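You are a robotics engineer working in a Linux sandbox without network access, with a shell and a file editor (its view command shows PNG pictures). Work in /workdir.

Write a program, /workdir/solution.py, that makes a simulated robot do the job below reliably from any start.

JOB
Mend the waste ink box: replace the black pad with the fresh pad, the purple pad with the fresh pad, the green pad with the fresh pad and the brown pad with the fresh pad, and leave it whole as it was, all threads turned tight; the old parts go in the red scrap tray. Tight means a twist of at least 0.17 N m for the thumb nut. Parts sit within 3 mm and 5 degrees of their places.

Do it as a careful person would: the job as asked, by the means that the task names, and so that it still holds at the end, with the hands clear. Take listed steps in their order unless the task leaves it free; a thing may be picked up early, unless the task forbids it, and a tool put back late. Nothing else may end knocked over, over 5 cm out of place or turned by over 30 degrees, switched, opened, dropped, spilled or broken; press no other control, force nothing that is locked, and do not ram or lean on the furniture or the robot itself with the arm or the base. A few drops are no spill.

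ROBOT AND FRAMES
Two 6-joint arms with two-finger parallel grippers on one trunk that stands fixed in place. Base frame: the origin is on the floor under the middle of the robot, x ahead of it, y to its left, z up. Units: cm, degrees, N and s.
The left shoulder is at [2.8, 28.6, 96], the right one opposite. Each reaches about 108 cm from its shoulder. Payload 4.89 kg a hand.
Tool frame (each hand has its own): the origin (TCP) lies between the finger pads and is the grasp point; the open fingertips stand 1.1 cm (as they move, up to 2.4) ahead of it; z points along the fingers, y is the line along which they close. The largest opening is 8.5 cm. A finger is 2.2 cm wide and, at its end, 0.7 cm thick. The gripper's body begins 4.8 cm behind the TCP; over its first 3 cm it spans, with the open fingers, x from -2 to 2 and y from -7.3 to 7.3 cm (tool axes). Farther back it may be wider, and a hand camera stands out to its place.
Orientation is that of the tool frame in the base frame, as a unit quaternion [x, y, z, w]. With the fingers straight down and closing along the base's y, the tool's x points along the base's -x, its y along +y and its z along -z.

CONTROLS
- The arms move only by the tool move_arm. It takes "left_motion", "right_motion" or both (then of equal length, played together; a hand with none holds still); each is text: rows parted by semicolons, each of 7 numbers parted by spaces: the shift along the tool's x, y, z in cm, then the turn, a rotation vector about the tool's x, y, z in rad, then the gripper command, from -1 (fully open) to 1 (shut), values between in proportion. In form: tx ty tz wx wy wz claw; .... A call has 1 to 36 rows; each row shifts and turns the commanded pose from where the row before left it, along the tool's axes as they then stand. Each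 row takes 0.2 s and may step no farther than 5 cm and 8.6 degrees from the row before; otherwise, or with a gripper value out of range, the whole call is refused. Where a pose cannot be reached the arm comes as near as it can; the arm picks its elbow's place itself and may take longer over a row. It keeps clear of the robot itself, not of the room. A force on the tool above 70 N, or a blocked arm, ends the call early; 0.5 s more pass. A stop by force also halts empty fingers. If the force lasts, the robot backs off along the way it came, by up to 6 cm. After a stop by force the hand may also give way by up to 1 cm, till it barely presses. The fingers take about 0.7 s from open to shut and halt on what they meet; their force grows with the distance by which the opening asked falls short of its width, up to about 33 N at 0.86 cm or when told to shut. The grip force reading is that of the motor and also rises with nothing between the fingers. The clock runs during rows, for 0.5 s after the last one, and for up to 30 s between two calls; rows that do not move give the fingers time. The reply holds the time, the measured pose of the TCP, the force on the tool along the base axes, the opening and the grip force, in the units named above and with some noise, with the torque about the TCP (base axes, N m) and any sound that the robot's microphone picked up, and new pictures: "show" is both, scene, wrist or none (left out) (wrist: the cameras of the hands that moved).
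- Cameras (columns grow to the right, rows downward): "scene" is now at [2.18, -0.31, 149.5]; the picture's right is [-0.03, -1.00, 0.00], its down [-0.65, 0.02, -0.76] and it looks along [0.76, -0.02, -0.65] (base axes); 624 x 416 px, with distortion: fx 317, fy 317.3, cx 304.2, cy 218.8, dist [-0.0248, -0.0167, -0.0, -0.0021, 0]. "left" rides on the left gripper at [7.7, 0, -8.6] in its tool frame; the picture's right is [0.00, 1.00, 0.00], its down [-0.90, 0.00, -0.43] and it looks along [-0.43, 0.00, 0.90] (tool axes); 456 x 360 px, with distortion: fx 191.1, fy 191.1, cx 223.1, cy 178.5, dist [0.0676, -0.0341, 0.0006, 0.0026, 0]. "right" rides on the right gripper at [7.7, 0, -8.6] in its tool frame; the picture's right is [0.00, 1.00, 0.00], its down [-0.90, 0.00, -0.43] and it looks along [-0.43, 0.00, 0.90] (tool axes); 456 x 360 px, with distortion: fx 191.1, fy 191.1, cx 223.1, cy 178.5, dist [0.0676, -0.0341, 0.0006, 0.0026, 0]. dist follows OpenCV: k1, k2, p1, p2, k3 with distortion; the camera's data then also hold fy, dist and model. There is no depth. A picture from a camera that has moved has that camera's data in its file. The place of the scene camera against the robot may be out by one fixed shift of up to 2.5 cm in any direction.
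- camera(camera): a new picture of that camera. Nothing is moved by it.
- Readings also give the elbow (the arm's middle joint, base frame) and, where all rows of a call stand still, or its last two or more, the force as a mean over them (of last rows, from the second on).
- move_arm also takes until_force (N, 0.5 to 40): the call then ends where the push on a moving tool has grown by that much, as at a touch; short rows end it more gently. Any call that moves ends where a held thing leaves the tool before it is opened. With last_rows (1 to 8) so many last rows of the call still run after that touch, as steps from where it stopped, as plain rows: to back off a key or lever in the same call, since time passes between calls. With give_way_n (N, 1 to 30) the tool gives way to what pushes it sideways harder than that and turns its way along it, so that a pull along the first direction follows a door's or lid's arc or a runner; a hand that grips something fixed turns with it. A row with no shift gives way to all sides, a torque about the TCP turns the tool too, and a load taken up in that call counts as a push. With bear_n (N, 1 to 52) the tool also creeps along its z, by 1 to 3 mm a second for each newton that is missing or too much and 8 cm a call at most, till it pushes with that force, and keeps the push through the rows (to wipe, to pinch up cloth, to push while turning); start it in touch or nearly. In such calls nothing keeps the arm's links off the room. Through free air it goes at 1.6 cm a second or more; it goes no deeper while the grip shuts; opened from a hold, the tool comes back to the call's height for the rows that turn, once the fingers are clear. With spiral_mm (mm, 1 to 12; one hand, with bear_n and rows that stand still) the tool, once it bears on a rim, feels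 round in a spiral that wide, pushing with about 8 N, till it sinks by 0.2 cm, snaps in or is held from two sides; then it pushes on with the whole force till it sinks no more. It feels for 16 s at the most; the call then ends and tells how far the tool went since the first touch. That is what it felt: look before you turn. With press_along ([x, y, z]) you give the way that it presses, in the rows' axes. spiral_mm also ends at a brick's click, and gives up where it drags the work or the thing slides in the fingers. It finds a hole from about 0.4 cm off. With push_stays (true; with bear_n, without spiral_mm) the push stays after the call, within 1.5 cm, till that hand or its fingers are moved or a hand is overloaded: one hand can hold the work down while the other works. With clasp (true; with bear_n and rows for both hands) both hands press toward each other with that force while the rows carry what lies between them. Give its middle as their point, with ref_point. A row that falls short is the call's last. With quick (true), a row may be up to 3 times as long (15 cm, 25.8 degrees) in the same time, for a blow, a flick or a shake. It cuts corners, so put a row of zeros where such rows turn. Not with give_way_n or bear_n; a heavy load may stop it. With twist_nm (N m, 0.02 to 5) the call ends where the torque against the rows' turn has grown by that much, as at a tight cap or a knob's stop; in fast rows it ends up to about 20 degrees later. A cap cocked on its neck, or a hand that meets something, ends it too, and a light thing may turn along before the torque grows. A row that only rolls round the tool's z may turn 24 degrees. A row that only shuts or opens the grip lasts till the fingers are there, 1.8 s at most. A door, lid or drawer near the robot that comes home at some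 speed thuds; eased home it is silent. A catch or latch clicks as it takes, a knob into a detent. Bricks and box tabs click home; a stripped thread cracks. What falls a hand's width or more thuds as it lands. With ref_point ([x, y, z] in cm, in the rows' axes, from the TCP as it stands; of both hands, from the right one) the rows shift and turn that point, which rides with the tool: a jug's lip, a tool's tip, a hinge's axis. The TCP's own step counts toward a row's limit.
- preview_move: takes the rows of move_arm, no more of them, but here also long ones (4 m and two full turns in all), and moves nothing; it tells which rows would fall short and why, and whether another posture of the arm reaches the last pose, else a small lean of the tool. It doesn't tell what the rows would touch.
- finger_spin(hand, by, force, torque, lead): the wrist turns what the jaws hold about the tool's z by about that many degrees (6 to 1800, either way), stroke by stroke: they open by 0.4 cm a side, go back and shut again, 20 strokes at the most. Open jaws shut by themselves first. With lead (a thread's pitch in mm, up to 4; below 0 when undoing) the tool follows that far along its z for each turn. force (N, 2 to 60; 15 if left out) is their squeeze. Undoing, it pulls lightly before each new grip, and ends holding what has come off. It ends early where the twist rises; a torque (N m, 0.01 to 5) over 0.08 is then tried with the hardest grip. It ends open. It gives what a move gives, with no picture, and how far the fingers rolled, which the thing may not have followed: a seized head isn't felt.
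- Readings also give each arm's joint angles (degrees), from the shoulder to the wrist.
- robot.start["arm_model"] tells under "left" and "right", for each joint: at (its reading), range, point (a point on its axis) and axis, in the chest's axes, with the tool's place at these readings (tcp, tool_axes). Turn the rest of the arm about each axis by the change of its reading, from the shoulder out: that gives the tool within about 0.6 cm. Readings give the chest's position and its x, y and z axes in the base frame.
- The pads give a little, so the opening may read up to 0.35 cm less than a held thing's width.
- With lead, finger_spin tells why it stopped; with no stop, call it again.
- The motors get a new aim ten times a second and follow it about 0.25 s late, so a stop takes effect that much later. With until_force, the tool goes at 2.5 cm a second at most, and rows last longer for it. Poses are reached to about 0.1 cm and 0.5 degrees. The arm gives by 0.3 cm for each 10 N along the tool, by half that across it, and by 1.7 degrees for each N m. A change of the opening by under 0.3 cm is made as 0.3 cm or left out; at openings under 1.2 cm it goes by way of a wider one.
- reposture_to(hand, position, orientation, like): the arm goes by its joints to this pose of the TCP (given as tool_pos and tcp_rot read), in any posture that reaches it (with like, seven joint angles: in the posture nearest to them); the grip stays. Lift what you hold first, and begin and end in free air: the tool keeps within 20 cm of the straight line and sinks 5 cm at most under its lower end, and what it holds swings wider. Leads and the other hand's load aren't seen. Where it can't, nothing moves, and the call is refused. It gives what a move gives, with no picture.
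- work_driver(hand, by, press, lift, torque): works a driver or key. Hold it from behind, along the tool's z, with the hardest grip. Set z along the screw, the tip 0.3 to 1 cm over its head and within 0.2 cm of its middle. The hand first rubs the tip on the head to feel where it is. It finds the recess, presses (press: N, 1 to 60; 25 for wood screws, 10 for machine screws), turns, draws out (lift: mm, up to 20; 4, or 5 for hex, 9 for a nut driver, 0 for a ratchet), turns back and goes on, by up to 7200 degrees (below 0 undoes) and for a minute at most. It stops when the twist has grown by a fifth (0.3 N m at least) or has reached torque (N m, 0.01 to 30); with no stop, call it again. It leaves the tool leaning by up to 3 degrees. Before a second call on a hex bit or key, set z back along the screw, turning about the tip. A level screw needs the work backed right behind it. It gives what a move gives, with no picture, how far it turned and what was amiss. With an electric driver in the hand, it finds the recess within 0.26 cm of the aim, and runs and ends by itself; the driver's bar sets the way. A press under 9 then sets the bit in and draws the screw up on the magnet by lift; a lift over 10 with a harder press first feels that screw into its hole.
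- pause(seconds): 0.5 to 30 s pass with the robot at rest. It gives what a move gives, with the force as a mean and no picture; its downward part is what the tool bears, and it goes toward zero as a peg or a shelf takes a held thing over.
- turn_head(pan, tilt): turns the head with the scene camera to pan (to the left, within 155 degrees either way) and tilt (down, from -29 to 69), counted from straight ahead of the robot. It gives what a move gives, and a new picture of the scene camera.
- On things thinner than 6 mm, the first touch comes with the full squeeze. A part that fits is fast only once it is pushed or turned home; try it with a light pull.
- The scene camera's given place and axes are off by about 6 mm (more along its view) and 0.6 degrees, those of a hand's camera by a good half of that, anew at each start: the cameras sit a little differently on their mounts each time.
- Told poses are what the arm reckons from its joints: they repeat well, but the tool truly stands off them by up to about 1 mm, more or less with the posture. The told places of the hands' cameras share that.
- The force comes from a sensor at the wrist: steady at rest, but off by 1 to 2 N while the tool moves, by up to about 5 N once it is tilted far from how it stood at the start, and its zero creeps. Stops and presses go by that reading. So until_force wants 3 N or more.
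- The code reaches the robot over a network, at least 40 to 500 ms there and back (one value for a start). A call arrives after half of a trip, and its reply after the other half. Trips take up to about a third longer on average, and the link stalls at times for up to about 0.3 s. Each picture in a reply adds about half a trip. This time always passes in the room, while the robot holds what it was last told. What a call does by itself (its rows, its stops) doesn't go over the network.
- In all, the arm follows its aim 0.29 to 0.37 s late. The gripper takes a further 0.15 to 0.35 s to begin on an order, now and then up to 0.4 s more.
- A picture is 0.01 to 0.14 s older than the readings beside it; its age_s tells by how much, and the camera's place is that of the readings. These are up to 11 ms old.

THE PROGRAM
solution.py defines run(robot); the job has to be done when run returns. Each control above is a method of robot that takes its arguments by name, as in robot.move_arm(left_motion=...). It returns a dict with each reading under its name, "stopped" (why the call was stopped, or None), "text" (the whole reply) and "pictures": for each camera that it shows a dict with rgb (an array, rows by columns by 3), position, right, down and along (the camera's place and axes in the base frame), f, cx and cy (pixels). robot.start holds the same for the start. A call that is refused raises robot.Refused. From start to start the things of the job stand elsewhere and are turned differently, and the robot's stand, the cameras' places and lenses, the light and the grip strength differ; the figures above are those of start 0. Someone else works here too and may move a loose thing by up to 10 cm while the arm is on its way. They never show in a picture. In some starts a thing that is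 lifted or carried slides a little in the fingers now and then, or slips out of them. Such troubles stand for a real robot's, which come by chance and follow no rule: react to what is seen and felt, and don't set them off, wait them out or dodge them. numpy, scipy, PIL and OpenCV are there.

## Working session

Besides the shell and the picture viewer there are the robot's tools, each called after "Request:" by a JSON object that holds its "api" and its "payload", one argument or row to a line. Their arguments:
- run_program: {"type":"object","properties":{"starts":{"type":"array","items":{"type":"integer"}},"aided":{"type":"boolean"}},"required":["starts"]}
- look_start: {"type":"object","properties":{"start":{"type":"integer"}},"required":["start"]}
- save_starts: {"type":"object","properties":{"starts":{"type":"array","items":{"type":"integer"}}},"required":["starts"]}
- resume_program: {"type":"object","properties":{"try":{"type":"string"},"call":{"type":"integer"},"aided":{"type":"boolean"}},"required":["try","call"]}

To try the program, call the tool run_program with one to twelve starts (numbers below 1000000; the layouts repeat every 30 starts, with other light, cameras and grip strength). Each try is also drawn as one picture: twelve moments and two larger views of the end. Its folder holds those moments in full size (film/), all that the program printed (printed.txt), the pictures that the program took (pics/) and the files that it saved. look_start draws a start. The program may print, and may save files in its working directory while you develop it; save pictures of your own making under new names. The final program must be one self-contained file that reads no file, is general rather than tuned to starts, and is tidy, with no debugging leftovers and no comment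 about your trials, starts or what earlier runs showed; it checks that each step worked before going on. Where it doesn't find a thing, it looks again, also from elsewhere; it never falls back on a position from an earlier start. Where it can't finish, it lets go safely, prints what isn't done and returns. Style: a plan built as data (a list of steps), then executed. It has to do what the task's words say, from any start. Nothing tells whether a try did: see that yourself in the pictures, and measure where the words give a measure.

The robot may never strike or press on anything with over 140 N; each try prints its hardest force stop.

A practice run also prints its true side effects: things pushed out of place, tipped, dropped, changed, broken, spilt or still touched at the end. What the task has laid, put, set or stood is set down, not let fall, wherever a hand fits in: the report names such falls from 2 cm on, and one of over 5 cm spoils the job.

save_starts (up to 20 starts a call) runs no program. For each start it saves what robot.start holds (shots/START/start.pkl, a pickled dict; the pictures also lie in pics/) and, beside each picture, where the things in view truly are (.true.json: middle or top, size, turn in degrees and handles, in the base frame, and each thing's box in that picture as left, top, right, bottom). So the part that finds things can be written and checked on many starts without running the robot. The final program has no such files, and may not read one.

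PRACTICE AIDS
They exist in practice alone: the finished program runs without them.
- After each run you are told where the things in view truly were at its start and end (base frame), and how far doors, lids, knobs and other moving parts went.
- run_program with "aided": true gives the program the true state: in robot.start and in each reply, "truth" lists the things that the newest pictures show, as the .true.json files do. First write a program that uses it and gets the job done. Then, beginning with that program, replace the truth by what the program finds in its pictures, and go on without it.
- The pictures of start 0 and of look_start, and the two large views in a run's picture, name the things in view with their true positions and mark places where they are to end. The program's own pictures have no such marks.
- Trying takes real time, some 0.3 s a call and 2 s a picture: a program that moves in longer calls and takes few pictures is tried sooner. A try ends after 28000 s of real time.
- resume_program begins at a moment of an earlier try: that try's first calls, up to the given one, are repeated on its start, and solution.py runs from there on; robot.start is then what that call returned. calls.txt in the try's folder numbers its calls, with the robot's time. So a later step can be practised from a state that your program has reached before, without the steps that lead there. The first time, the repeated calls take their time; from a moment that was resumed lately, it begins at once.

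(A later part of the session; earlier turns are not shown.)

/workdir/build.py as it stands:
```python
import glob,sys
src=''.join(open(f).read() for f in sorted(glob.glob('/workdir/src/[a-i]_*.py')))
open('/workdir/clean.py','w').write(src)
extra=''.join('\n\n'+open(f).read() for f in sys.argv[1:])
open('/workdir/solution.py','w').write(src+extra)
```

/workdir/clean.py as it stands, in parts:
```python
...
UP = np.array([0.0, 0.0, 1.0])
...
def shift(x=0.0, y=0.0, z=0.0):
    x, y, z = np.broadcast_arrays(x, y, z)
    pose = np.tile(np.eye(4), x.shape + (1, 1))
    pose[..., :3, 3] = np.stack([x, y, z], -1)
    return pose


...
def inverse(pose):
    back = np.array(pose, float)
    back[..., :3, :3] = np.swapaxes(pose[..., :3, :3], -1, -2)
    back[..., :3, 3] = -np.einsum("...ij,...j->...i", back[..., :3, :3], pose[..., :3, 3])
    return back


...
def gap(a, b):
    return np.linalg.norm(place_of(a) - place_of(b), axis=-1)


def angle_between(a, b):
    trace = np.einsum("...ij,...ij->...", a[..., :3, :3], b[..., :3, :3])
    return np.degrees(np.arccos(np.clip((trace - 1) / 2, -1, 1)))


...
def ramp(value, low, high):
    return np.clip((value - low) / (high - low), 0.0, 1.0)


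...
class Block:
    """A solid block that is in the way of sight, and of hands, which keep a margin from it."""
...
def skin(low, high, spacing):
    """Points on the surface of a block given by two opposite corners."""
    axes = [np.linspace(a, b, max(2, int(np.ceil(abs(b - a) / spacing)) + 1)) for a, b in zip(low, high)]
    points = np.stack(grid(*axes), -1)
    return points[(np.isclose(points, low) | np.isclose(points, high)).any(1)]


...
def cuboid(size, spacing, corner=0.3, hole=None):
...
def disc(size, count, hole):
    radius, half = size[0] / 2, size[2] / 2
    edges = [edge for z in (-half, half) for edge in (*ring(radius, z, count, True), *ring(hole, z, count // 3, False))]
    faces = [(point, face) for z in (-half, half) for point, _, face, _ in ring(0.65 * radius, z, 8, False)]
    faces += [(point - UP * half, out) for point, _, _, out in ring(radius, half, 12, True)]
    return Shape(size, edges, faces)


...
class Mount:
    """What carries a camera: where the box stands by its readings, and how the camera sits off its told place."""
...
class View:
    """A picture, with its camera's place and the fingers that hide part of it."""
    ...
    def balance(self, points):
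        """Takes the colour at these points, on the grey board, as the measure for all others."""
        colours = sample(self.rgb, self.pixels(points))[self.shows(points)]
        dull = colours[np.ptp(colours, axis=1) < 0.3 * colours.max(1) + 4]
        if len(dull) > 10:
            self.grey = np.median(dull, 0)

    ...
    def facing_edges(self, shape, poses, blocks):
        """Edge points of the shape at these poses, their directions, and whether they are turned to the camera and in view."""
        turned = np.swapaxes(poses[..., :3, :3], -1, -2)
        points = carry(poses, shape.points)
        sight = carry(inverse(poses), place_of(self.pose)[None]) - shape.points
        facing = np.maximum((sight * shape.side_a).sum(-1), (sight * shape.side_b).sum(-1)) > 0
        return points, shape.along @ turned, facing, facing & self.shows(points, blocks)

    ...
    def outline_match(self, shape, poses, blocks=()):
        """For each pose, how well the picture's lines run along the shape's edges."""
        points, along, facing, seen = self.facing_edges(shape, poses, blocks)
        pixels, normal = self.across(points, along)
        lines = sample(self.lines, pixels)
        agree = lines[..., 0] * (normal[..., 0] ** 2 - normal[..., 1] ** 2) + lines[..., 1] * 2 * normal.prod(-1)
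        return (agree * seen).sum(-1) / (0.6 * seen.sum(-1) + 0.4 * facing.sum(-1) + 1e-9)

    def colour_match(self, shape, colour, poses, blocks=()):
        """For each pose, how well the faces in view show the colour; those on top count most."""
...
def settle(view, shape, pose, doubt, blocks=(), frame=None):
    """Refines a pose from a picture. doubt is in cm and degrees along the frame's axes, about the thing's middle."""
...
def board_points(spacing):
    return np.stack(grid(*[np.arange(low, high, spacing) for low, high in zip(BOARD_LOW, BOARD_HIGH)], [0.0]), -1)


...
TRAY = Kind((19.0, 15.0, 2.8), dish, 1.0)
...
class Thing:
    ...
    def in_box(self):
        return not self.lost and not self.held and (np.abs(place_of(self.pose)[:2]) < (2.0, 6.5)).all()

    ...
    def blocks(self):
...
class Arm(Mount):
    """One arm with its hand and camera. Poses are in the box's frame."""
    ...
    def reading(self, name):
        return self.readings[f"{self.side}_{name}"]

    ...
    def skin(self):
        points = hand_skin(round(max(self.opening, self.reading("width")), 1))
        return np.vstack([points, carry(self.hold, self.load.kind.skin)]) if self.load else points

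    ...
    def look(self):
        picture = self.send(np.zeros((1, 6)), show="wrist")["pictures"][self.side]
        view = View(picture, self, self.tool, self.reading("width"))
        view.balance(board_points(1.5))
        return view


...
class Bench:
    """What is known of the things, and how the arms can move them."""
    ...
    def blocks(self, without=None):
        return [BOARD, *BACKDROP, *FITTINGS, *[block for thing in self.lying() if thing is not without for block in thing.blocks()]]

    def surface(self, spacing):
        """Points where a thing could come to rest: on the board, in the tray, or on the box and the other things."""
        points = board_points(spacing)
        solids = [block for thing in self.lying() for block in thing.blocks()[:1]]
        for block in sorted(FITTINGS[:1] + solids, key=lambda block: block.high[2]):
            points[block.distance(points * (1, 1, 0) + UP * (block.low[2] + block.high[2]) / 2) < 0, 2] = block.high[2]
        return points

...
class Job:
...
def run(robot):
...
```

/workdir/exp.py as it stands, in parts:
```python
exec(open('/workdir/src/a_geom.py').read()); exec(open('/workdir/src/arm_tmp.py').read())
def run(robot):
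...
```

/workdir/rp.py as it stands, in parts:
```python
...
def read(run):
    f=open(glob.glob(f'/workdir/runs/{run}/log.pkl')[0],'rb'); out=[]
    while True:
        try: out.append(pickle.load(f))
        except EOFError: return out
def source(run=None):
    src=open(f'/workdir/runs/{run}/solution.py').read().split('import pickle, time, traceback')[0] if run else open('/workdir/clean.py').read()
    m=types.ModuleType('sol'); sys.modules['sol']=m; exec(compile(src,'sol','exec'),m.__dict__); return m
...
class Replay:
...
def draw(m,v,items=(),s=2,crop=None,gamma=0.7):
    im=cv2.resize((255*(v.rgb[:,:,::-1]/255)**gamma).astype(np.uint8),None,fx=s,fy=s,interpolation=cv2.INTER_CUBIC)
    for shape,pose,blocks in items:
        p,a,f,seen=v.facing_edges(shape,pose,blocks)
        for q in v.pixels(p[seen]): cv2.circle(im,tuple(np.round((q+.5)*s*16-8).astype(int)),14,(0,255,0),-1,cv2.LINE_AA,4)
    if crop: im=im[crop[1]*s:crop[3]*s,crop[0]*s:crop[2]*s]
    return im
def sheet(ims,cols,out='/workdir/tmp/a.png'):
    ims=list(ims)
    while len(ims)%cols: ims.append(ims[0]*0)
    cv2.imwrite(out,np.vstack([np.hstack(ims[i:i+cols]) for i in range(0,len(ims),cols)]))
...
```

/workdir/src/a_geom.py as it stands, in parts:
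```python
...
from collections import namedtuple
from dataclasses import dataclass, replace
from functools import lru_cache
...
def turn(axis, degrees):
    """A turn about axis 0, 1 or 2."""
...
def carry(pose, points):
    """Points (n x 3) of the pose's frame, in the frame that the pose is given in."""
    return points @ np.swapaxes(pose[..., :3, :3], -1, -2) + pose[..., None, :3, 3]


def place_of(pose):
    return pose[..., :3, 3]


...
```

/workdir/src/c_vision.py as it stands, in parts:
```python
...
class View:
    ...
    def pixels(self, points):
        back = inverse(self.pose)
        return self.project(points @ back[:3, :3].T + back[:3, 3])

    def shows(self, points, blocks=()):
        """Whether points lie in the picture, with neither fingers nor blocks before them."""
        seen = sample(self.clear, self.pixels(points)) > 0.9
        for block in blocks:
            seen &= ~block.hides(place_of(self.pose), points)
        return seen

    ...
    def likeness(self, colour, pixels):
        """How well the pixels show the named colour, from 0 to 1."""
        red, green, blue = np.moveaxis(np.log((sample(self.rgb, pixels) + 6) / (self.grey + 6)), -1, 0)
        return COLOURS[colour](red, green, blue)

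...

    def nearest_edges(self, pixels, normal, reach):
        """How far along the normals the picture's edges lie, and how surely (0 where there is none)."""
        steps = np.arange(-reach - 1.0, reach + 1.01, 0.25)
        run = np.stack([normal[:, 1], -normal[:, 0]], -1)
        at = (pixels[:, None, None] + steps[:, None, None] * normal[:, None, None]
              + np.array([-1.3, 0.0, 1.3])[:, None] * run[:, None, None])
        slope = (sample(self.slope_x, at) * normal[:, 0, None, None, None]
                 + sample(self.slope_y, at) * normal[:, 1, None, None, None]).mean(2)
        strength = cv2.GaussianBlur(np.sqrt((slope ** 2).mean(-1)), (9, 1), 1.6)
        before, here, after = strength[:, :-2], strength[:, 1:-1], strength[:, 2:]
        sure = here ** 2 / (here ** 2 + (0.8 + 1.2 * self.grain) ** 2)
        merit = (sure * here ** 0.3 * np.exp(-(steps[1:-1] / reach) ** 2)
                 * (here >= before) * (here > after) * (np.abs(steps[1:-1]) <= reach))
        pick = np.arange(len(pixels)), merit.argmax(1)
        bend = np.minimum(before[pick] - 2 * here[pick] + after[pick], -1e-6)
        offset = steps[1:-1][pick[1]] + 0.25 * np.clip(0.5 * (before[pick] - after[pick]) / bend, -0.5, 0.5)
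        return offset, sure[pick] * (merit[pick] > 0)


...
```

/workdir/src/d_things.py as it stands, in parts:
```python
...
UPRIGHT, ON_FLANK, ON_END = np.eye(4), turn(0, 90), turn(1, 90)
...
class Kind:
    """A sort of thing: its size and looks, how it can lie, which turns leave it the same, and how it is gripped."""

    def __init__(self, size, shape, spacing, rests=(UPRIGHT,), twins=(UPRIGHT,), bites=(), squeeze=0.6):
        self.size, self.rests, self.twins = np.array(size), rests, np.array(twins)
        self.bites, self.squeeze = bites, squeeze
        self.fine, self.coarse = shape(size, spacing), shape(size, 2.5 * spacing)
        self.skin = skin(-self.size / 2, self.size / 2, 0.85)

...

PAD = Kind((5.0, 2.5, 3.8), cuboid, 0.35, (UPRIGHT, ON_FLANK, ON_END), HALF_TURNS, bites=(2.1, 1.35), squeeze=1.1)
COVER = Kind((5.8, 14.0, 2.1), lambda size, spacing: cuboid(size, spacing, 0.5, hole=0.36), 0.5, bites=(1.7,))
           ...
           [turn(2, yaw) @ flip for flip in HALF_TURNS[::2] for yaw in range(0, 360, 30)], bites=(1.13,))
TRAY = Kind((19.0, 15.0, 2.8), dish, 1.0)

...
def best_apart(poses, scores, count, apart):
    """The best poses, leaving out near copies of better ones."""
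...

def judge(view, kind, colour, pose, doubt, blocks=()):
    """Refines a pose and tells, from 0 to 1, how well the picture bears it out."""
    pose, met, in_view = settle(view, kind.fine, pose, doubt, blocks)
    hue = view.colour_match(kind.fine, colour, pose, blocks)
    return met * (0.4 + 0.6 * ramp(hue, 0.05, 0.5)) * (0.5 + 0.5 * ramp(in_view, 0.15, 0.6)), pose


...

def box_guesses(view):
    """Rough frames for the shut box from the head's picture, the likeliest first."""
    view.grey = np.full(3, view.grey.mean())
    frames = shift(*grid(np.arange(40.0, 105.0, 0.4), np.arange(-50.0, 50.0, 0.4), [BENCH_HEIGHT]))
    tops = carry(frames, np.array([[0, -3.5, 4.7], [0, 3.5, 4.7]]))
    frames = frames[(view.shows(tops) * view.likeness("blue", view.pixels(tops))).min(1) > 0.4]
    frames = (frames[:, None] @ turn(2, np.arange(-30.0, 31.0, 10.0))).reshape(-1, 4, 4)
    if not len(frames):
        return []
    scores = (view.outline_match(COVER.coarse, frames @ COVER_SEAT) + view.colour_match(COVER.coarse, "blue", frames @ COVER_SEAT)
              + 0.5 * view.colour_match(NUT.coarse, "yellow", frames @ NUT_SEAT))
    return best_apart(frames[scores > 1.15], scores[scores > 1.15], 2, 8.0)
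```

View /workdir/tmp/a.png

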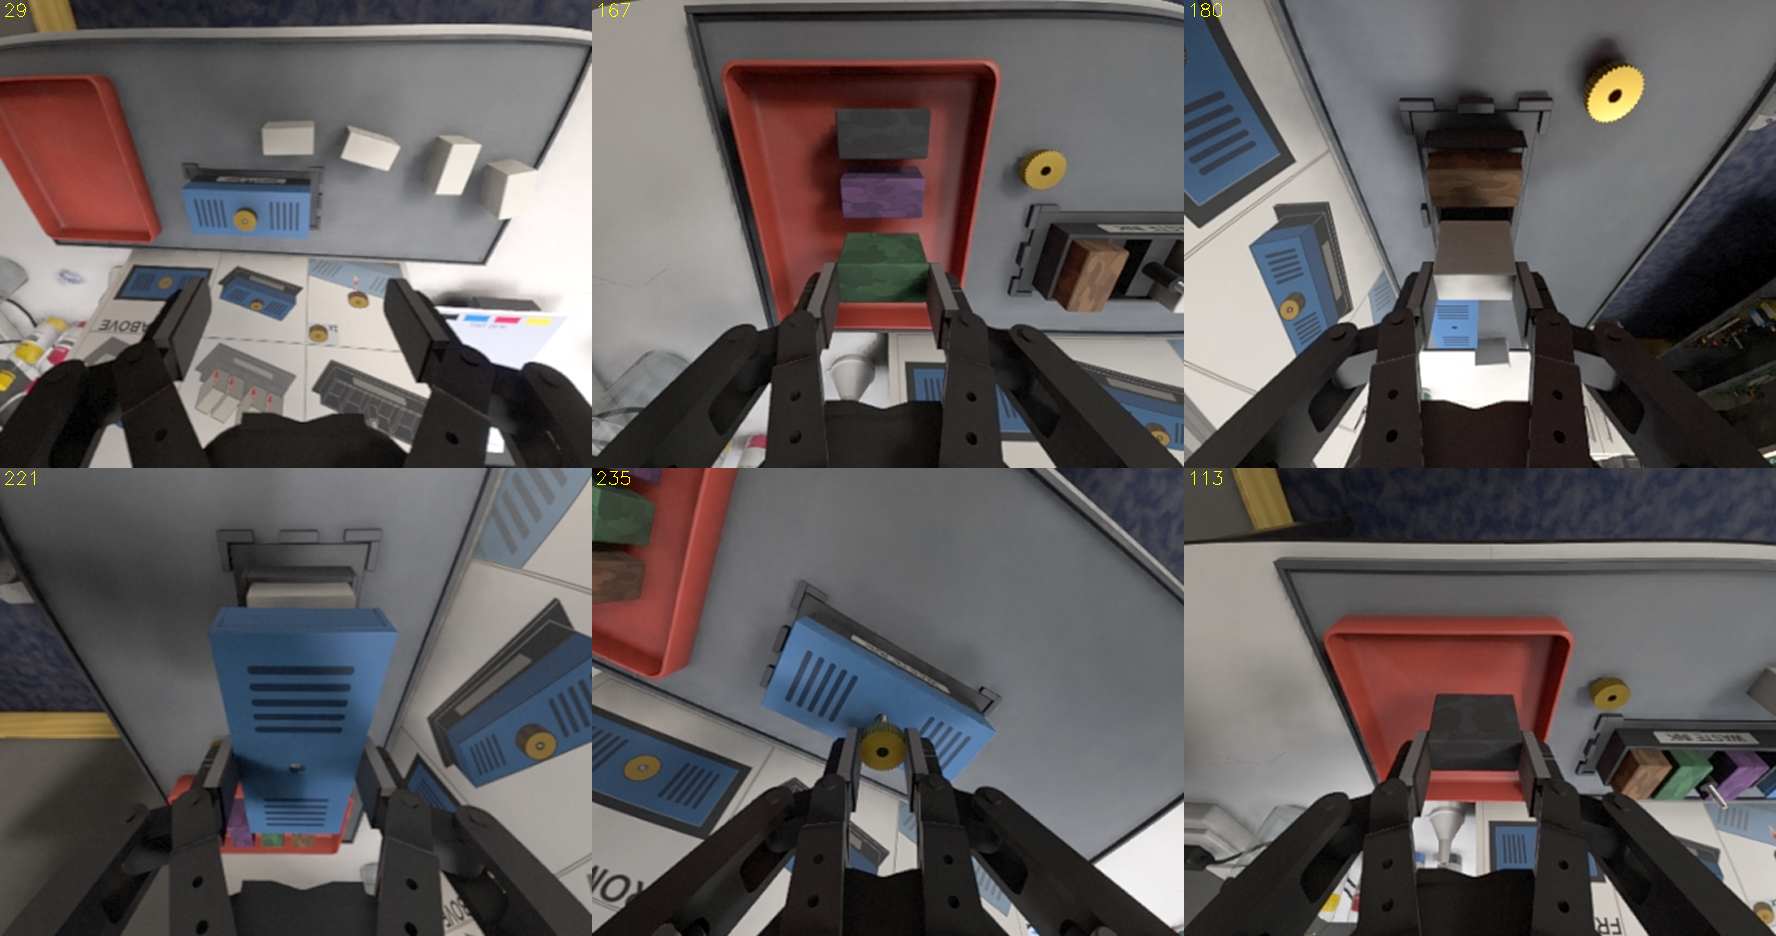

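```bash
cd /workdir && rm -rf src_old && cp -r src src_010 && python3 - <<'E'
import re
def sub(f,a,b):
    s=open(f).read(); assert s.count(a)==1,(f,a,s.count(a)); open(f,'w').write(s.replace(a,b))
sub('src/a_geom.py','from dataclasses import dataclass, replace','from dataclasses import dataclass')
# vision
sub('src/c_vision.py','''    def nearest_edges(self''','''    def spill(self, size, colour, pose, blocks=()):
        """How much of the colour shows just outside the outline of a block of this size."""
        eye = place_of(self.pose)
        sight = carry(pose, skin(-size / 2 - 0.6, size / 2 + 0.6, 0.7)) - eye
        behind = eye - sight * eye[2] / np.minimum(sight[:, 2:], -0.1)
        seen = self.shows(behind, [*blocks, Block(pose, size + 0.6)])
        return (self.likeness(colour, self.pixels(behind)) * seen).sum() / (seen.sum() + 10)

    def nearest_edges(self''')
sub('src/d_things.py','''    def __init__(self, size, shape, spacing, rests=(UPRIGHT,), twins=(UPRIGHT,), bites=(), squeeze=0.6):
        self.size, self.rests, self.twins = np.array(size), rests, np.array(twins)''','''    def __init__(self, size, shape, spacing, rests=(UPRIGHT,), leans=(), twins=(UPRIGHT,), bites=(), squeeze=0.6):
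        self.size, self.rests, self.leans, self.twins = np.array(size), rests, leans, np.array(twins)''')
s=open('src/d_things.py').read()
a=s.index('PAD = Kind('); b=s.index('TRAY = Kind(')
s=s[:a]+'''SLANTS = np.arange(15.0, 76.0, 15.0)
PAD = Kind((5.0, 2.5, 3.8), cuboid, 0.35, (UPRIGHT, ON_FLANK, ON_END), [*turn(0, SLANTS), *turn(1, SLANTS), *turn(0, SLANTS) @ ON_END],
           HALF_TURNS, bites=(2.1, 1.35), squeeze=1.2)
COVER = Kind((5.8, 14.0, 2.1), lambda size, spacing: cuboid(size, spacing, 0.5, hole=0.36), 0.5,
             leans=[*turn(0, [8, 16, 24]), *turn(1, [10, 20, 30, 40])], twins=HALF_TURNS[:2], bites=(1.7,))
NUT = Kind((2.4, 2.4, 1.4), lambda size, spacing: disc(size, round(13 / spacing ** 0.5), hole=0.28), 0.3, (UPRIGHT, ON_FLANK),
           turn(0, SLANTS), [turn(2, yaw) @ flip for flip in HALF_TURNS[::2] for yaw in range(0, 360, 30)], bites=(1.13,))
'''+s[b:]
open('src/d_things.py','w').write(s)
E
grep -n "twins" src/*.py
```

```text
src/d_things.py:37:    def __init__(self, size, shape, spacing, rests=(UPRIGHT,), leans=(), twins=(UPRIGHT,), bites=(), squeeze=0.6):
src/d_things.py:38:        self.size, self.rests, self.leans, self.twins = np.array(size), rests, leans, np.array(twins)
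src/d_things.py:51:             leans=[*turn(0, [8, 16, 24]), *turn(1, [10, 20, 30, 40])], twins=HALF_TURNS[:2], bites=(1.7,))
src/d_things.py:71:                and angle_between(self.pose, seat @ self.kind.twins).min() < degrees)
src/g_bench.py:124:        return lambda thing: Goal(pose @ thing.kind.twins, np.zeros(len(thing.kind.twins)), steepest, tight=True)
```

```bash
cd /workdir && python3 - <<'E'
def sub(f,a,b):
    s=open(f).read(); assert s.count(a)==1,(f,a,s.count(a)); open(f,'w').write(s.replace(a,b))
sub('src/d_things.py',' twins=HALF_TURNS[:2], bites=(1.7,))',' bites=(1.7,))')
s=open('src/d_things.py').read()
a=s.index('def judge(')
b=s.index('def box_guesses(')
s=s[:a]+'''def judge(view, kind, colour, pose, doubt, blocks=(), frame=None):
    """Refines a pose and tells, from 0 to 1, how well the picture bears it out."""
    pose, met, in_view = settle(view, kind.fine, pose, doubt, blocks, frame)
    hue = view.colour_match(kind.fine, colour, pose, blocks)
    spill = view.spill(kind.size, colour, pose, blocks)
    return met * (0.4 + 0.6 * ramp(hue, 0.05, 0.5)) * (0.5 + 0.5 * ramp(in_view, 0.15, 0.6)) * (1 - 0.7 * spill), pose


def resting_poses(view, kind, colour, floor, rests, yaws, blocks=()):
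    """The poses in which a thing could rest on these floor points, as far as the picture shows its colour there."""
    poses = []
    around = np.array([[1, 0, 0], [-1, 0, 0], [0, 1, 0], [0, -1, 0]]) * kind.size[:2].min() * 0.3
    for rest in rests:
        height = kind.height(rest)
        tops = floor[:, None] + UP * height * 0.9 + around
        shown = (view.likeness(colour, view.pixels(tops)) * view.shows(tops, blocks)).mean(1)
        spots = floor[shown > 0.24] + UP * height / 2
        turns = turn(2, [0.0] if kind is NUT and rest is UPRIGHT else yaws) @ rest
        poses.append((shift(*spots.T)[:, None] @ turns).reshape(-1, 4, 4))
    return np.concatenate(poses)


def sightings(view, kind, colour, poses, doubt, blocks=(), count=1):
    """Tries the poses on a picture and refines the likeliest. Returns (merit, pose), the best first."""
    if not len(poses):
        return []
    rough = np.concatenate([view.outline_match(kind.coarse, batch) for batch in np.array_split(poses, len(poses) // 4000 + 1)])
    poses = poses[np.argsort(-rough)[:800 * count]]
    scores = view.outline_match(kind.coarse, poses, blocks) + 0.4 * view.colour_match(kind.coarse, colour, poses, blocks)
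    found = [judge(view, kind, colour, pose, doubt, blocks) for pose in best_apart(poses, scores, 2 + 4 * count, 0.8)]
    return sorted(found, key=lambda sighting: -sighting[0])


'''+s[b:]
open('src/d_things.py','w').write(s)
E
python3 build.py
cat > ds.py <<'E'
# collects the pictures of logged runs with the true poses in the box frame
import rp,sys,pickle,numpy as np
NAMES={'fresh pad':'white','box cover':'blue','thumb nut':'yellow','scrap tray':'red',**{c+' pad':c for c in('black','purple','green','brown')}}
def go(run):
    log=rp.read(run); m=rp.source(run); rb=rp.Replay(log); look=m.Arm.look; out=[]; job=[]
    init=m.Job.__init__
    def ini(s,r): init(s,r); job.append(s)
    m.Job.__init__=ini
    def lk(arm):
        v=look(arm)
        if len(job[0].gauged)==2:
            out.append(dict(run=run,n=rb.n,pic=rb.last['pictures'][arm.side],frame=arm.frame,fix=arm.fix,tool=arm.tool,width=arm.reading('width'),
              load=arm.load and arm.load.colour,hold=arm.hold,truth=[(NAMES[t['name']],t['centre'],t['yaw'],t['tilt'],t['size']) for t in rb.truth if t['name'] in NAMES]))
        return v
    m.Arm.look=lk
    try: m.run(rb)
    except rp.End as e: print(e)
    pickle.dump(out,open(f'/workdir/tmp/ds_{run}.pkl','wb')); print(run,len(out))
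from multiprocessing import Pool
if __name__=='__main__': Pool(2).map(go,sys.argv[1:],1)
E
time python3 ds.py 010_start0 010_start7 010_start16 010_start2 2>&1 | grep '^010'
python3 -c "
import pickle
d=pickle.load(open('tmp/ds_010_start7.pkl','rb'))
for e in d[20:22]: print(e['n'],e['truth'])"
```

```text
010_start7 55
010_start2 65
010_start0 38
010_start16 45
159 [('white', [76.7, 7.3, 76.9], 90.0, 0, [2.5, 5.0, 3.8]), ('white', [81.1, 28.7, 76.5], -87.0, 0, [2.5, 5.0, 3.8]), ('white', [65.3, 13.6, 76.5], 74.0, 0, [2.5, 5.0, 3.8]), ('white', [76.7, 4.2, 76.9], 90.0, 0, [2.5, 5.0, 3.8]), ('blue', [75.5, 19.4, 75.6], -149.0, 0, [14.0, 5.8, 2.1]), ('yellow', [68.4, -5.7, 75.3], -105.0, 0, [2.4, 2.4, 1.4]), ('black', [73.5, -14.7, 76.9], -90.0, 0, [2.5, 5.0, 3.8]), ('purple', [68.8, -18.0, 76.9], 1.0, 0, [2.5, 5.0, 3.8]), ('green', [76.6, -0.3, 76.9], -90.0, 0, [2.5, 5.0, 3.8]), ('brown', [76.7, -3.4, 76.9], -90.0, 0, [2.5, 5.0, 3.8]), ('red', [73.2, -19.0, 76.0], -90.0, 0, [15.0, 19.0, 2.8])]
161 [('white', [76.7, 7.3, 76.9], 90.0, 0, [2.5, 5.0, 3.8]), ('white', [81.1, 28.7, 76.5], -87.0, 0, [2.5, 5.0, 3.8]), ('white', [65.3, 13.6, 76.5], 74.0, 0, [2.5, 5.0, 3.8]), ('white', [76.7, 4.2, 76.9], 90.0, 0, [2.5, 5.0, 3.8]), ('blue', [75.5, 19.4, 75.6], -149.0, 0, [14.0, 5.8, 2.1]), ('yellow', [68.4, -5.7, 75.3], -105.0, 0, [2.4, 2.4, 1.4]), ('black', [73.5, -14.7, 76.9], -90.0, 0, [2.5, 5.0, 3.8]), ('purple', [68.8, -18.0, 76.9], 1.0, 0, [2.5, 5.0, 3.8]), ('green', [76.6, -0.3, 76.9], -90.0, 0, [2.5, 5.0, 3.8]), ('brown', [76.7, -3.4, 76.9], -90.0, 0, [2.5, 5.0, 3.8]), ('red', [73.2, -19.0, 76.0], -90.0, 0, [15.0, 19.0, 2.8])]
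real	3m43.012s
user	4m31.002s
sys	0m8.428s
```

```bash
cd /workdir && cat > ev.py <<'E'
import sys,pickle,glob,numpy as np
from clean import *
KIND={'blue':COVER,'yellow':NUT,'red':TRAY}
def scene(e):
    mt=Mount(); mt.frame,mt.fix=e['frame'],e['fix']
    v=View(e['pic'],mt,e['tool'],e['width']); v.balance(board_points(1.5))
    B=Bench([]); things=[]; load=None
    for c,p,yaw,tilt,size in e['truth']:
        t=Thing(c,KIND.get(c,PAD),c,inverse(mt.frame)@shift(*p)@turn(2,yaw+90),lost=False); t.tilt=tilt; things.append(t)
    if e['load']:
        P=e['tool']@e['hold']; c=[t for t in things if t.colour==e['load']]
        load=min(c,key=lambda t:gap(t.pose,P)); load.held=True
    B.things=lambda: things
    extra=[Block(P,load.kind.size+0.6)] if load else []
    return v,B,things,load,extra
def in_range(view, points):
    sight = place_of(view.pose) - points
    distance = np.linalg.norm(sight, axis=-1)
    return (distance < 45.0) & (sight[..., 2] > 0.55 * distance)
def search(v,B,t,extra):
    floor=B.surface(0.5 if t.kind is TRAY else 0.3); floor=floor[in_range(v,floor)]; bl=B.blocks()+extra
    s=sightings(v,t.kind,t.colour,resting_poses(v,t.kind,t.colour,floor,t.kind.rests,np.arange(0,180,9.),bl),(0.5,0.5,0.1,0,0,6),bl)
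    return s
def one(e):
    v,B,things,load,extra=scene(e); out=[]; done=set()
    for t in things:
        if t.held or t.tilt>3: continue
        bl=B.blocks(t)+extra
        _,_,f,s=v.facing_edges(t.kind.coarse,t.pose,bl); share=s.sum()/f.sum()
        if not in_range(v,place_of(t.pose)) or share<0.2: continue
        me,p=judge(v,t.kind,t.colour,t.pose,(0.3,0.3,0.05,0,0,4*(t.kind is not NUT)),bl)
        r=dict(run=e['run'],n=e['n'],c=t.colour,box=t.in_box(),share=share,merit=me,err=gap(p,t.pose),hue=v.colour_match(t.kind.fine,t.colour,t.pose,bl),spill=v.spill(t.kind.size,t.colour,t.pose,bl))
        if not t.in_box() and t.colour not in done and e['n']%2:
            done.add(t.colour)
            fs=search(v,B,t,extra); r['false']=fs[0][0] if fs else 0; r['fpose']=fs[0][1] if fs else None
            t.lost=True; s=search(v,B,t,extra); t.lost=False
            r['found']=(s[0][0],gap(s[0][1],t.pose)) if s else (0,99)
        out.append(r)
    return out
if __name__=='__main__':
    from multiprocessing import Pool
    D=[e for f in sorted(glob.glob('tmp/ds_%s*.pkl'%sys.argv[1])) for e in pickle.load(open(f,'rb'))]
    R=sum(Pool(2).map(one,D,1),[]); pickle.dump(R,open('tmp/ev.pkl','wb'))
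E
cat > evp.py <<'E'
import pickle,numpy as np
R=pickle.load(open('tmp/ev.pkl','rb'))
q=lambda a:np.round(np.percentile(a,[0,10,50,90,100]),2).tolist() if len(a) else ''
for c in dict.fromkeys(r['c'] for r in R):
    for lo,hi in((.2,.45),(.45,.7),(.7,1.1)):
        S=[r for r in R if r['c']==c and lo<=r['share']<hi and not r['box']]
        if not S: continue
        F=[r for r in S if 'found' in r]
        print(c,lo,len(S),'merit',q([r['merit'] for r in S]),'err',q([r['err'] for r in S])[2:],'hue',q([r['hue'] for r in S])[:3],'spill',q([r['spill'] for r in S])[2:],'| right',q([r['found'][0] for r in F if r['found'][1]<.7])[:3],'wrong',[(r['run'][9:],r['n'],round(r['found'][0],2),round(r['found'][1],1)) for r in F if r['found'][1]>=.7 and r['found'][0]>.35])
    print('   false',[(r['run'][9:],r['n'],round(r['false'],2)) for r in R if r['c']==c and r.get('false',0)>.35])
E
time python3 ev.py 010 && python3 evp.py | sed 's/np.float64//g'
```

```text
Still running in the background as job /tmp/bash_jobs.1000/51872f1e8bb1 (pid 3083).
```

```bash
cat /tmp/bash_jobs.1000/51872f1e8bb1/stdout /tmp/bash_jobs.1000/51872f1e8bb1/stderr
```

```text
white 0.2 12 merit [0.09, 0.11, 0.3, 0.44, 0.6] err [0.12, 0.17, 0.29] hue [0.0, 0.0, 0.41] spill [0.3, 0.65, 0.7] | right  wrong [('0', 91, (0.57), (1.7)), ('0', 135, (0.42), (11.5)), ('7', 161, (0.57), (14.1))]
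white 0.45 21 merit [0.33, 0.36, 0.51, 0.68, 0.74] err [0.08, 0.19, 0.27] hue [0.26, 0.27, 0.75] spill [0.2, 0.71, 0.77] | right [0.36, 0.39, 0.5] wrong [('0', 107, (0.44), (6.7)), ('0', 133, (0.44), (11.6))]
white 0.7 205 merit [0.31, 0.33, 0.49, 0.69, 0.92] err [0.11, 0.18, 0.23] hue [0.42, 0.83, 0.9] spill [0.45, 0.79, 0.81] | right [0.31, 0.33, 0.35] wrong [('0', 29, (0.5), (23.3)), ('2', 83, (0.51), (14.8)), ('7', 159, (0.63), (13.8)), ('7', 181, (0.57), (16.6))]
   false [('0', 29, (0.5)), ('0', 83, (0.38)), ('0', 97, (0.42)), ('0', 107, (0.44)), ('0', 133, (0.44)), ('0', 135, (0.42)), ('16', 29, (0.43)), ('16', 103, (0.37)), ('16', 131, (0.41)), ('16', 133, (0.41)), ('16', 157, (0.53)), ('16', 213, (0.5)), ('2', 83, (0.51)), ('2', 105, (0.47)), ('2', 107, (0.4)), ('2', 109, (0.41)), ('2', 127, (0.41)), ('2', 167, (0.41)), ('2', 215, (0.36)), ('7', 29, (0.42)), ('7', 129, (0.44)), ('7', 131, (0.35)), ('7', 159, (0.63)), ('7', 161, (0.57)), ('7', 181, (0.57)), ('7', 235, (0.44)), ('7', 261, (0.5))]
blue 0.2 8 merit [0.2, 0.47, 0.62, 0.79, 0.79] err [0.09, 0.21, 0.31] hue [0.54, 0.55, 0.68] spill [0.0, 0.0, 0.0] | right  wrong [('16', 165, (0.61), (5.7)), ('16', 191, (0.37), (7.2))]
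blue 0.45 18 merit [0.55, 0.57, 0.79, 0.9, 0.94] err [0.1, 0.21, 0.28] hue [0.37, 0.46, 0.88] spill [0.0, 0.0, 0.0] | right [0.58, 0.6, 0.81] wrong []
blue 0.7 64 merit [0.71, 0.81, 0.89, 0.92, 0.96] err [0.09, 0.19, 0.23] hue [0.39, 0.65, 0.97] spill [0.0, 0.0, 0.02] | right [0.71, 0.81, 0.9] wrong []
   false [('0', 107, (0.63)), ('0', 133, (0.65)), ('0', 135, (0.66)), ('0', 159, (0.66)), ('0', 215, (0.45)), ('16', 101, (0.55)), ('16', 103, (0.59)), ('16', 105, (0.63)), ('16', 111, (0.44)), ('16', 131, (0.65)), ('16', 133, (0.65)), ('16', 157, (0.65)), ('16', 159, (0.48)), ('16', 183, (0.51)), ('16', 185, (0.37)), ('16', 205, (0.41)), ('16', 213, (0.51)), ('16', 219, (0.57)), ('16', 225, (0.38)), ('16', 227, (0.54)), ('2', 103, (0.44)), ('2', 105, (0.47)), ('2', 107, (0.58)), ('2', 109, (0.63)), ('2', 111, (0.53)), ('2', 121, (0.68)), ('2', 123, (0.52)), ('2', 127, (0.52)), ('2', 131, (0.51)), ('2', 135, (0.5)), ('2', 139, (0.48)), ('2', 143, (0.51)), ('2', 147, (0.52)), ('2', 151, (0.52)), ('2', 155, (0.52)), ('2', 159, (0.51)), ('2', 163, (0.53)), ('2', 167, (0.51)), ('2', 171, (0.51)), ('2', 175, (0.51)), ('2', 179, (0.51)), ('2', 183, (0.51)), ('2', 187, (0.53)), ('2', 191, (0.5)), ('2', 195, (0.5)), ('2', 199, (0.52)), ('2', 203, (0.51)), ('2', 207, (0.52)), ('2', 211, (0.52)), ('2', 215, (0.52)), ('2', 219, (0.52)), ('7', 101, (0.45)), ('7', 105, (0.48)), ('7', 129, (0.4)), ('7', 235, (0.42)), ('7', 261, (0.37))]
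yellow 0.2 4 merit [0.22, 0.29, 0.49, 0.52, 0.52] err [0.1, 0.13, 0.13] hue [0.63, 0.66, 0.79] spill [0.0, 0.0, 0.0] | right  wrong [('2', 107, (0.57), (1.1)), ('2', 109, (0.57), (1.1)), ('2', 213, (0.52), (0.7))]
yellow 0.45 13 merit [0.33, 0.41, 0.62, 0.67, 0.69] err [0.13, 0.15, 0.16] hue [0.82, 0.86, 0.99] spill [0.0, 0.0, 0.0] | right [0.53, 0.53, 0.63] wrong [('7', 161, (0.48), (1.0)), ('7', 207, (0.4), (1.0))]
yellow 0.7 130 merit [0.37, 0.53, 0.66, 0.7, 0.79] err [0.09, 0.15, 0.21] hue [0.85, 0.97, 0.99] spill [0.0, 0.0, 0.0] | right [0.44, 0.57, 0.65] wrong []
   false [('0', 113, (0.58)), ('0', 115, (0.55)), ('0', 135, (0.51)), ('0', 141, (0.56)), ('0', 159, (0.55)), ('0', 161, (0.57)), ('0', 167, (0.61)), ('0', 199, (0.62)), ('0', 213, (0.46)), ('0', 229, (0.48)), ('16', 101, (0.42)), ('16', 103, (0.57)), ('16', 111, (0.56)), ('16', 133, (0.43)), ('16', 139, (0.56)), ('16', 157, (0.37)), ('16', 159, (0.48)), ('16', 165, (0.55)), ('16', 183, (0.39)), ('16', 185, (0.57)), ('16', 191, (0.56)), ('16', 219, (0.61)), ('16', 225, (0.59)), ('16', 227, (0.44)), ('16', 233, (0.39)), ('16', 239, (0.41)), ('2', 105, (0.5)), ('2', 107, (0.49)), ('2', 109, (0.49)), ('2', 111, (0.62)), ('2', 123, (0.64)), ('2', 125, (0.36)), ('2', 127, (0.62)), ('2', 129, (0.37)), ('2', 131, (0.64)), ('2', 133, (0.39)), ('2', 135, (0.62)), ('2', 137, (0.36)), ('2', 139, (0.61)), ('2', 141, (0.36)), ('2', 143, (0.62)), ('2', 145, (0.39)), ('2', 147, (0.62)), ('2', 149, (0.4)), ('2', 151, (0.63)), ('2', 155, (0.64)), ('2', 157, (0.41)), ('2', 159, (0.62)), ('2', 161, (0.37)), ('2', 163, (0.61)), ('2', 165, (0.39)), ('2', 167, (0.62)), ('2', 169, (0.37)), ('2', 171, (0.61)), ('2', 173, (0.37)), ('2', 175, (0.61)), ('2', 179, (0.63)), ('2', 181, (0.43)), ('2', 183, (0.61)), ('2', 185, (0.39)), ('2',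 187, (0.62)), ('2', 191, (0.63)), ('2', 193, (0.4)), ('2', 195, (0.64)), ('2', 197, (0.49)), ('2', 199, (0.62)), ('2', 201, (0.38)), ('2', 203, (0.63)), ('2', 205, (0.44)), ('2', 207, (0.62)), ('2', 209, (0.37)), ('2', 211, (0.61)), ('2', 213, (0.35)), ('2', 215, (0.61)), ('2', 217, (0.39)), ('2', 219, (0.62)), ('7', 103, (0.46)), ('7', 111, (0.36)), ('7', 137, (0.43)), ('7', 139, (0.44)), ('7', 141, (0.52)), ('7', 161, (0.45)), ('7', 167, (0.6)), ('7', 169, (0.52)), ('7', 179, (0.5)), ('7', 181, (0.36)), ('7', 187, (0.43)), ('7', 189, (0.37)), ('7', 209, (0.42)), ('7', 235, (0.45)), ('7', 237, (0.55)), ('7', 243, (0.47)), ('7', 261, (0.56)), ('7', 263, (0.48)), ('7', 269, (0.44)), ('7', 287, (0.37)), ('7', 289, (0.43))]
red 0.2 21 merit [0.35, 0.42, 0.58, 0.73, 0.77] err [0.16, 0.23, 0.26] hue [0.88, 0.92, 1.0] spill [0.0, 0.0, 0.0] | right [0.59, 0.61, 0.69] wrong [('0', 161, (0.4), (4.7)), ('0', 235, (0.46), (6.1)), ('16', 159, (0.37), (4.7)), ('16', 185, (0.64), (1.0)), ('16', 219, (0.68), (1.0)), ('16', 225, (0.64), (1.1)), ('16', 271, (0.57), (1.2)), ('2', 83, (0.56), (2.8)), ('7', 235, (0.45), (2.7))]
red 0.45 50 merit [0.47, 0.55, 0.7, 0.79, 0.86] err [0.14, 0.23, 0.25] hue [0.66, 0.78, 1.0] spill [0.0, 0.0, 0.0] | right [0.58, 0.64, 0.71] wrong [('16', 111, (0.73), (2.8)), ('2', 29, (0.77), (1.4)), ('2', 105, (0.7), (1.0)), ('7', 103, (0.65), (1.6)), ('7', 111, (0.7), (1.5)), ('7', 169, (0.53), (1.1)), ('7', 215, (0.64), (0.9)), ('7', 289, (0.67), (3.2))]
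red 0.7 49 merit [0.37, 0.59, 0.74, 0.84, 0.89] err [0.2, 0.32, 0.37] hue [0.51, 0.72, 0.97] spill [0.0, 0.0, 0.0] | right [0.65, 0.72, 0.81] wrong [('0', 113, (0.69), (1.0)), ('0', 115, (0.7), (0.7)), ('7', 137, (0.76), (3.5)), ('7', 139, (0.7), (1.0)), ('7', 141, (0.7), (6.0))]
   false [('0', 29, (0.76)), ('0', 83, (0.72)), ('0', 113, (0.9)), ('0', 115, (0.83)), ('0', 141, (0.71)), ('0', 167, (0.8)), ('0', 199, (0.9)), ('0', 229, (0.81)), ('0', 235, (0.52)), ('16', 29, (0.75)), ('16', 83, (0.73)), ('16', 103, (0.86)), ('16', 111, (0.81)), ('16', 139, (0.71)), ('16', 165, (0.76)), ('16', 185, (0.74)), ('16', 191, (0.9)), ('16', 219, (0.75)), ('16', 225, (0.74)), ('16', 271, (0.48)), ('2', 29, (0.8)), ('2', 83, (0.55)), ('2', 105, (0.66)), ('2', 111, (0.61)), ('2', 123, (0.61)), ('2', 125, (0.79)), ('2', 127, (0.62)), ('2', 129, (0.7)), ('2', 131, (0.61)), ('2', 133, (0.81)), ('2', 135, (0.63)), ('2', 137, (0.71)), ('2', 139, (0.61)), ('2', 141, (0.72)), ('2', 143, (0.64)), ('2', 145, (0.74)), ('2', 147, (0.62)), ('2', 149, (0.85)), ('2', 151, (0.61)), ('2', 153, (0.78)), ('2', 155, (0.62)), ('2', 157, (0.76)), ('2', 159, (0.63)), ('2', 161, (0.75)), ('2', 163, (0.62)), ('2', 165, (0.77)), ('2', 167, (0.62)), ('2', 169, (0.81)), ('2', 171, (0.61)), ('2', 173, (0.72)), ('2', 175, (0.61)), ('2', 177, (0.65)), ('2', 179, (0.64)), ('2', 181, (0.79)), ('2', 183, (0.61)), ('2', 185, (0.83)), ('2', 187, (0.6)), ('2', 189, (0.72)), ('2', 191, (0.6)), ('2', 193, (0.79)), ('2', 195, (0.61)), ('2', 197, (0.84)), ('2', 199, (0.63)), ('2', 201, (0.66)), ('2', 203, (0.65)), ('2', 205, (0.83)), ('2', 207, (0.63)), ('2', 209, (0.77)), ('2', 211, (0.6)), ('2', 213, (0.74)), ('2', 215, (0.64)), ('2', 217, (0.79)), ('2', 219, (0.61)), ('2', 221, (0.7)), ('7', 29, (0.84)), ('7', 83, (0.6)),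 ('7', 103, (0.73)), ('7', 111, (0.83)), ('7', 137, (0.65)), ('7', 139, (0.73)), ('7', 141, (0.68)), ('7', 167, (0.71)), ('7', 169, (0.53)), ('7', 187, (0.75)), ('7', 189, (0.76)), ('7', 215, (0.84)), ('7', 289, (0.58))]
black 0.2 7 merit [0.51, 0.54, 0.6, 0.64, 0.66] err [0.13, 0.23, 0.25] hue [0.42, 0.5, 0.56] spill [0.0, 0.16, 0.17] | right  wrong [('16', 185, (0.52), (19.6)), ('16', 219, (0.46), (16.9)), ('16', 225, (0.56), (19.6)), ('7', 167, (0.69), (1.8)), ('7', 269, (0.79), (2.9))]
black 0.45 15 merit [0.38, 0.42, 0.56, 0.72, 0.8] err [0.19, 0.23, 0.24] hue [0.59, 0.68, 0.94] spill [0.0, 0.0, 0.0] | right [0.42, 0.45, 0.63] wrong [('7', 243, (0.81), (2.8)), ('7', 263, (0.39), (20.9))]
black 0.7 25 merit [0.23, 0.34, 0.64, 0.8, 0.84] err [0.07, 0.15, 0.18] hue [0.0, 0.29, 0.9] spill [0.0, 0.0, 0.0] | right [0.61, 0.62, 0.72] wrong []
   false [('0', 141, (0.46)), ('0', 167, (0.58)), ('0', 199, (0.5)), ('0', 229, (0.58)), ('16', 139, (0.54)), ('16', 165, (0.6)), ('16', 185, (0.52)), ('16', 191, (0.52)), ('16', 219, (0.46)), ('16', 225, (0.56)), ('7', 139, (0.46)), ('7', 161, (0.43)), ('7', 167, (0.42)), ('7', 187, (0.35)), ('7', 207, (0.4)), ('7', 209, (0.51)), ('7', 237, (0.39)), ('7', 243, (0.58)), ('7', 263, (0.39)), ('7', 269, (0.61)), ('7', 295, (0.36))]
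purple 0.2 6 merit [0.42, 0.44, 0.56, 0.58, 0.58] err [0.1, 0.13, 0.14] hue [0.66, 0.67, 0.78] spill [0.0, 0.0, 0.0] | right  wrong [('16', 219, (0.49), (1.8)), ('16', 271, (0.42), (3.1))]
purple 0.45 3 merit [0.48, 0.48, 0.51, 0.76, 0.82] err [0.11, 0.13, 0.13] hue [0.86, 0.88, 1.0] spill [0.0, 0.0, 0.0] | right [0.52, 0.52, 0.52] wrong []
purple 0.7 21 merit [0.43, 0.47, 0.59, 0.8, 0.91] err [0.15, 0.19, 0.23] hue [0.97, 0.99, 1.0] spill [0.0, 0.0, 0.0] | right [0.54, 0.54, 0.75] wrong []
   false [('0', 167, (0.48)), ('0', 199, (0.75)), ('0', 229, (0.44)), ('16', 165, (0.5)), ('16', 191, (0.64)), ('16', 271, (0.42)), ('7', 187, (0.39))]
green 0.2 5 merit [0.53, 0.53, 0.53, 0.58, 0.6] err [0.19, 0.24, 0.25] hue [0.44, 0.45, 0.7] spill [0.0, 0.0, 0.0] | right [0.56, 0.56, 0.56] wrong [('0', 235, (0.48), (1.6)), ('16', 271, (0.45), (1.6))]
green 0.45 6 merit [0.52, 0.52, 0.56, 0.77, 0.79] err [0.18, 0.25, 0.25] hue [0.34, 0.38, 0.51] spill [0.0, 0.0, 0.0] | right  wrong [('16', 185, (0.35), (1.7)), ('16', 219, (0.45), (1.7))]
green 0.7 13 merit [0.39, 0.53, 0.67, 0.72, 0.76] err [0.11, 0.23, 0.24] hue [0.27, 0.69, 0.93] spill [0.0, 0.0, 0.0] | right [0.61, 0.62, 0.73] wrong []
   false [('0', 199, (0.36)), ('0', 229, (0.46)), ('16', 191, (0.68)), ('16', 271, (0.38)), ('7', 181, (0.39)), ('7', 215, (0.41)), ('7', 235, (0.38))]
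brown 0.2 4 merit [0.34, 0.34, 0.43, 0.55, 0.56] err [0.21, 0.24, 0.24] hue [0.93, 0.94, 0.96] spill [0.0, 0.0, 0.0] | right  wrong [('0', 235, (0.46), (3.4))]
brown 0.45 5 merit [0.63, 0.63, 0.64, 0.69, 0.71] err [0.04, 0.05, 0.05] hue [0.79, 0.8, 0.95] spill [0.0, 0.0, 0.0] | right [0.64, 0.64, 0.64] wrong [('16', 219, (0.54), (1.8))]
brown 0.7 2 merit [0.53, 0.55, 0.65, 0.75, 0.77] err [0.14, 0.17, 0.18] hue [0.56, 0.56, 0.58] spill [0.0, 0.0, 0.0] | right [0.79, 0.79, 0.79] wrong []
   false [('0', 199, (0.43)), ('16', 271, (0.46))]

real	10m26.011s
user	19m59.665s
sys	0m13.437s
```

```bash
cd /workdir && cat > ev2.py <<'E'
import sys,rp,clean
from ev import *
ims=[]
for a in sys.argv[2:]:
    run,n=a.split(':'); e=[e for e in pickle.load(open(glob.glob('tmp/ds_*%s.pkl'%run)[0],'rb')) if e['n']==int(n)][0]
    v,B,things,load,extra=scene(e)
    t=[t for t in things if t.colour==sys.argv[1] and not t.held and not t.in_box()][0]
    me,p=judge(v,t.kind,t.colour,t.pose,(0.3,0.3,0.05,0,0,4),B.blocks(t)+extra)
    t.lost=True; s=search(v,B,t,extra)
    print(a,'true %.2f'%me,[(round(m,2),round(gap(p,t.pose),1),round(angle_between(p,t.pose@HALF_TURNS).min())) for m,p in s])
    ims.append(rp.draw(clean,v,[(t.kind.fine,s[0][1],B.blocks()+extra)]))
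rp.sheet(ims,2)
E
python3 ev2.py red start7:137 start7:141 start16:111 start2:29 | sed 's/np.float64//g'
```

```text
start7:137 true 0.49 [((0.76), (3.5), 0), ((0.7), (5.5), 90), ((0.58), (5.5), 0), ((0.57), (3.8), 0), ((0.57), (1.4), 0), ((0.55), (1.5), 0)]
start7:141 true 0.37 [((0.7), (6.0), 90), ((0.65), (3.9), 0), ((0.59), (0.7), 0), ((0.53), (6.3), 90), ((0.36), (1.7), 0), ((0.11), (2.0), 9)]
start16:111 true 0.74 [((0.73), (2.8), 0), ((0.7), (0.5), 0), ((0.61), (0.3), 2), ((0.58), (1.1), 0), ((0.57), (5.9), 90), ((0.53), (6.3), 90)]
start2:29 true 0.74 [((0.77), (1.4), 0), ((0.77), (0.2), 0), ((0.65), (2.3), 0), ((0.53), (1.8), 0), ((0.48), (3.3), 90), ((0.42), (0.6), 90)]
```

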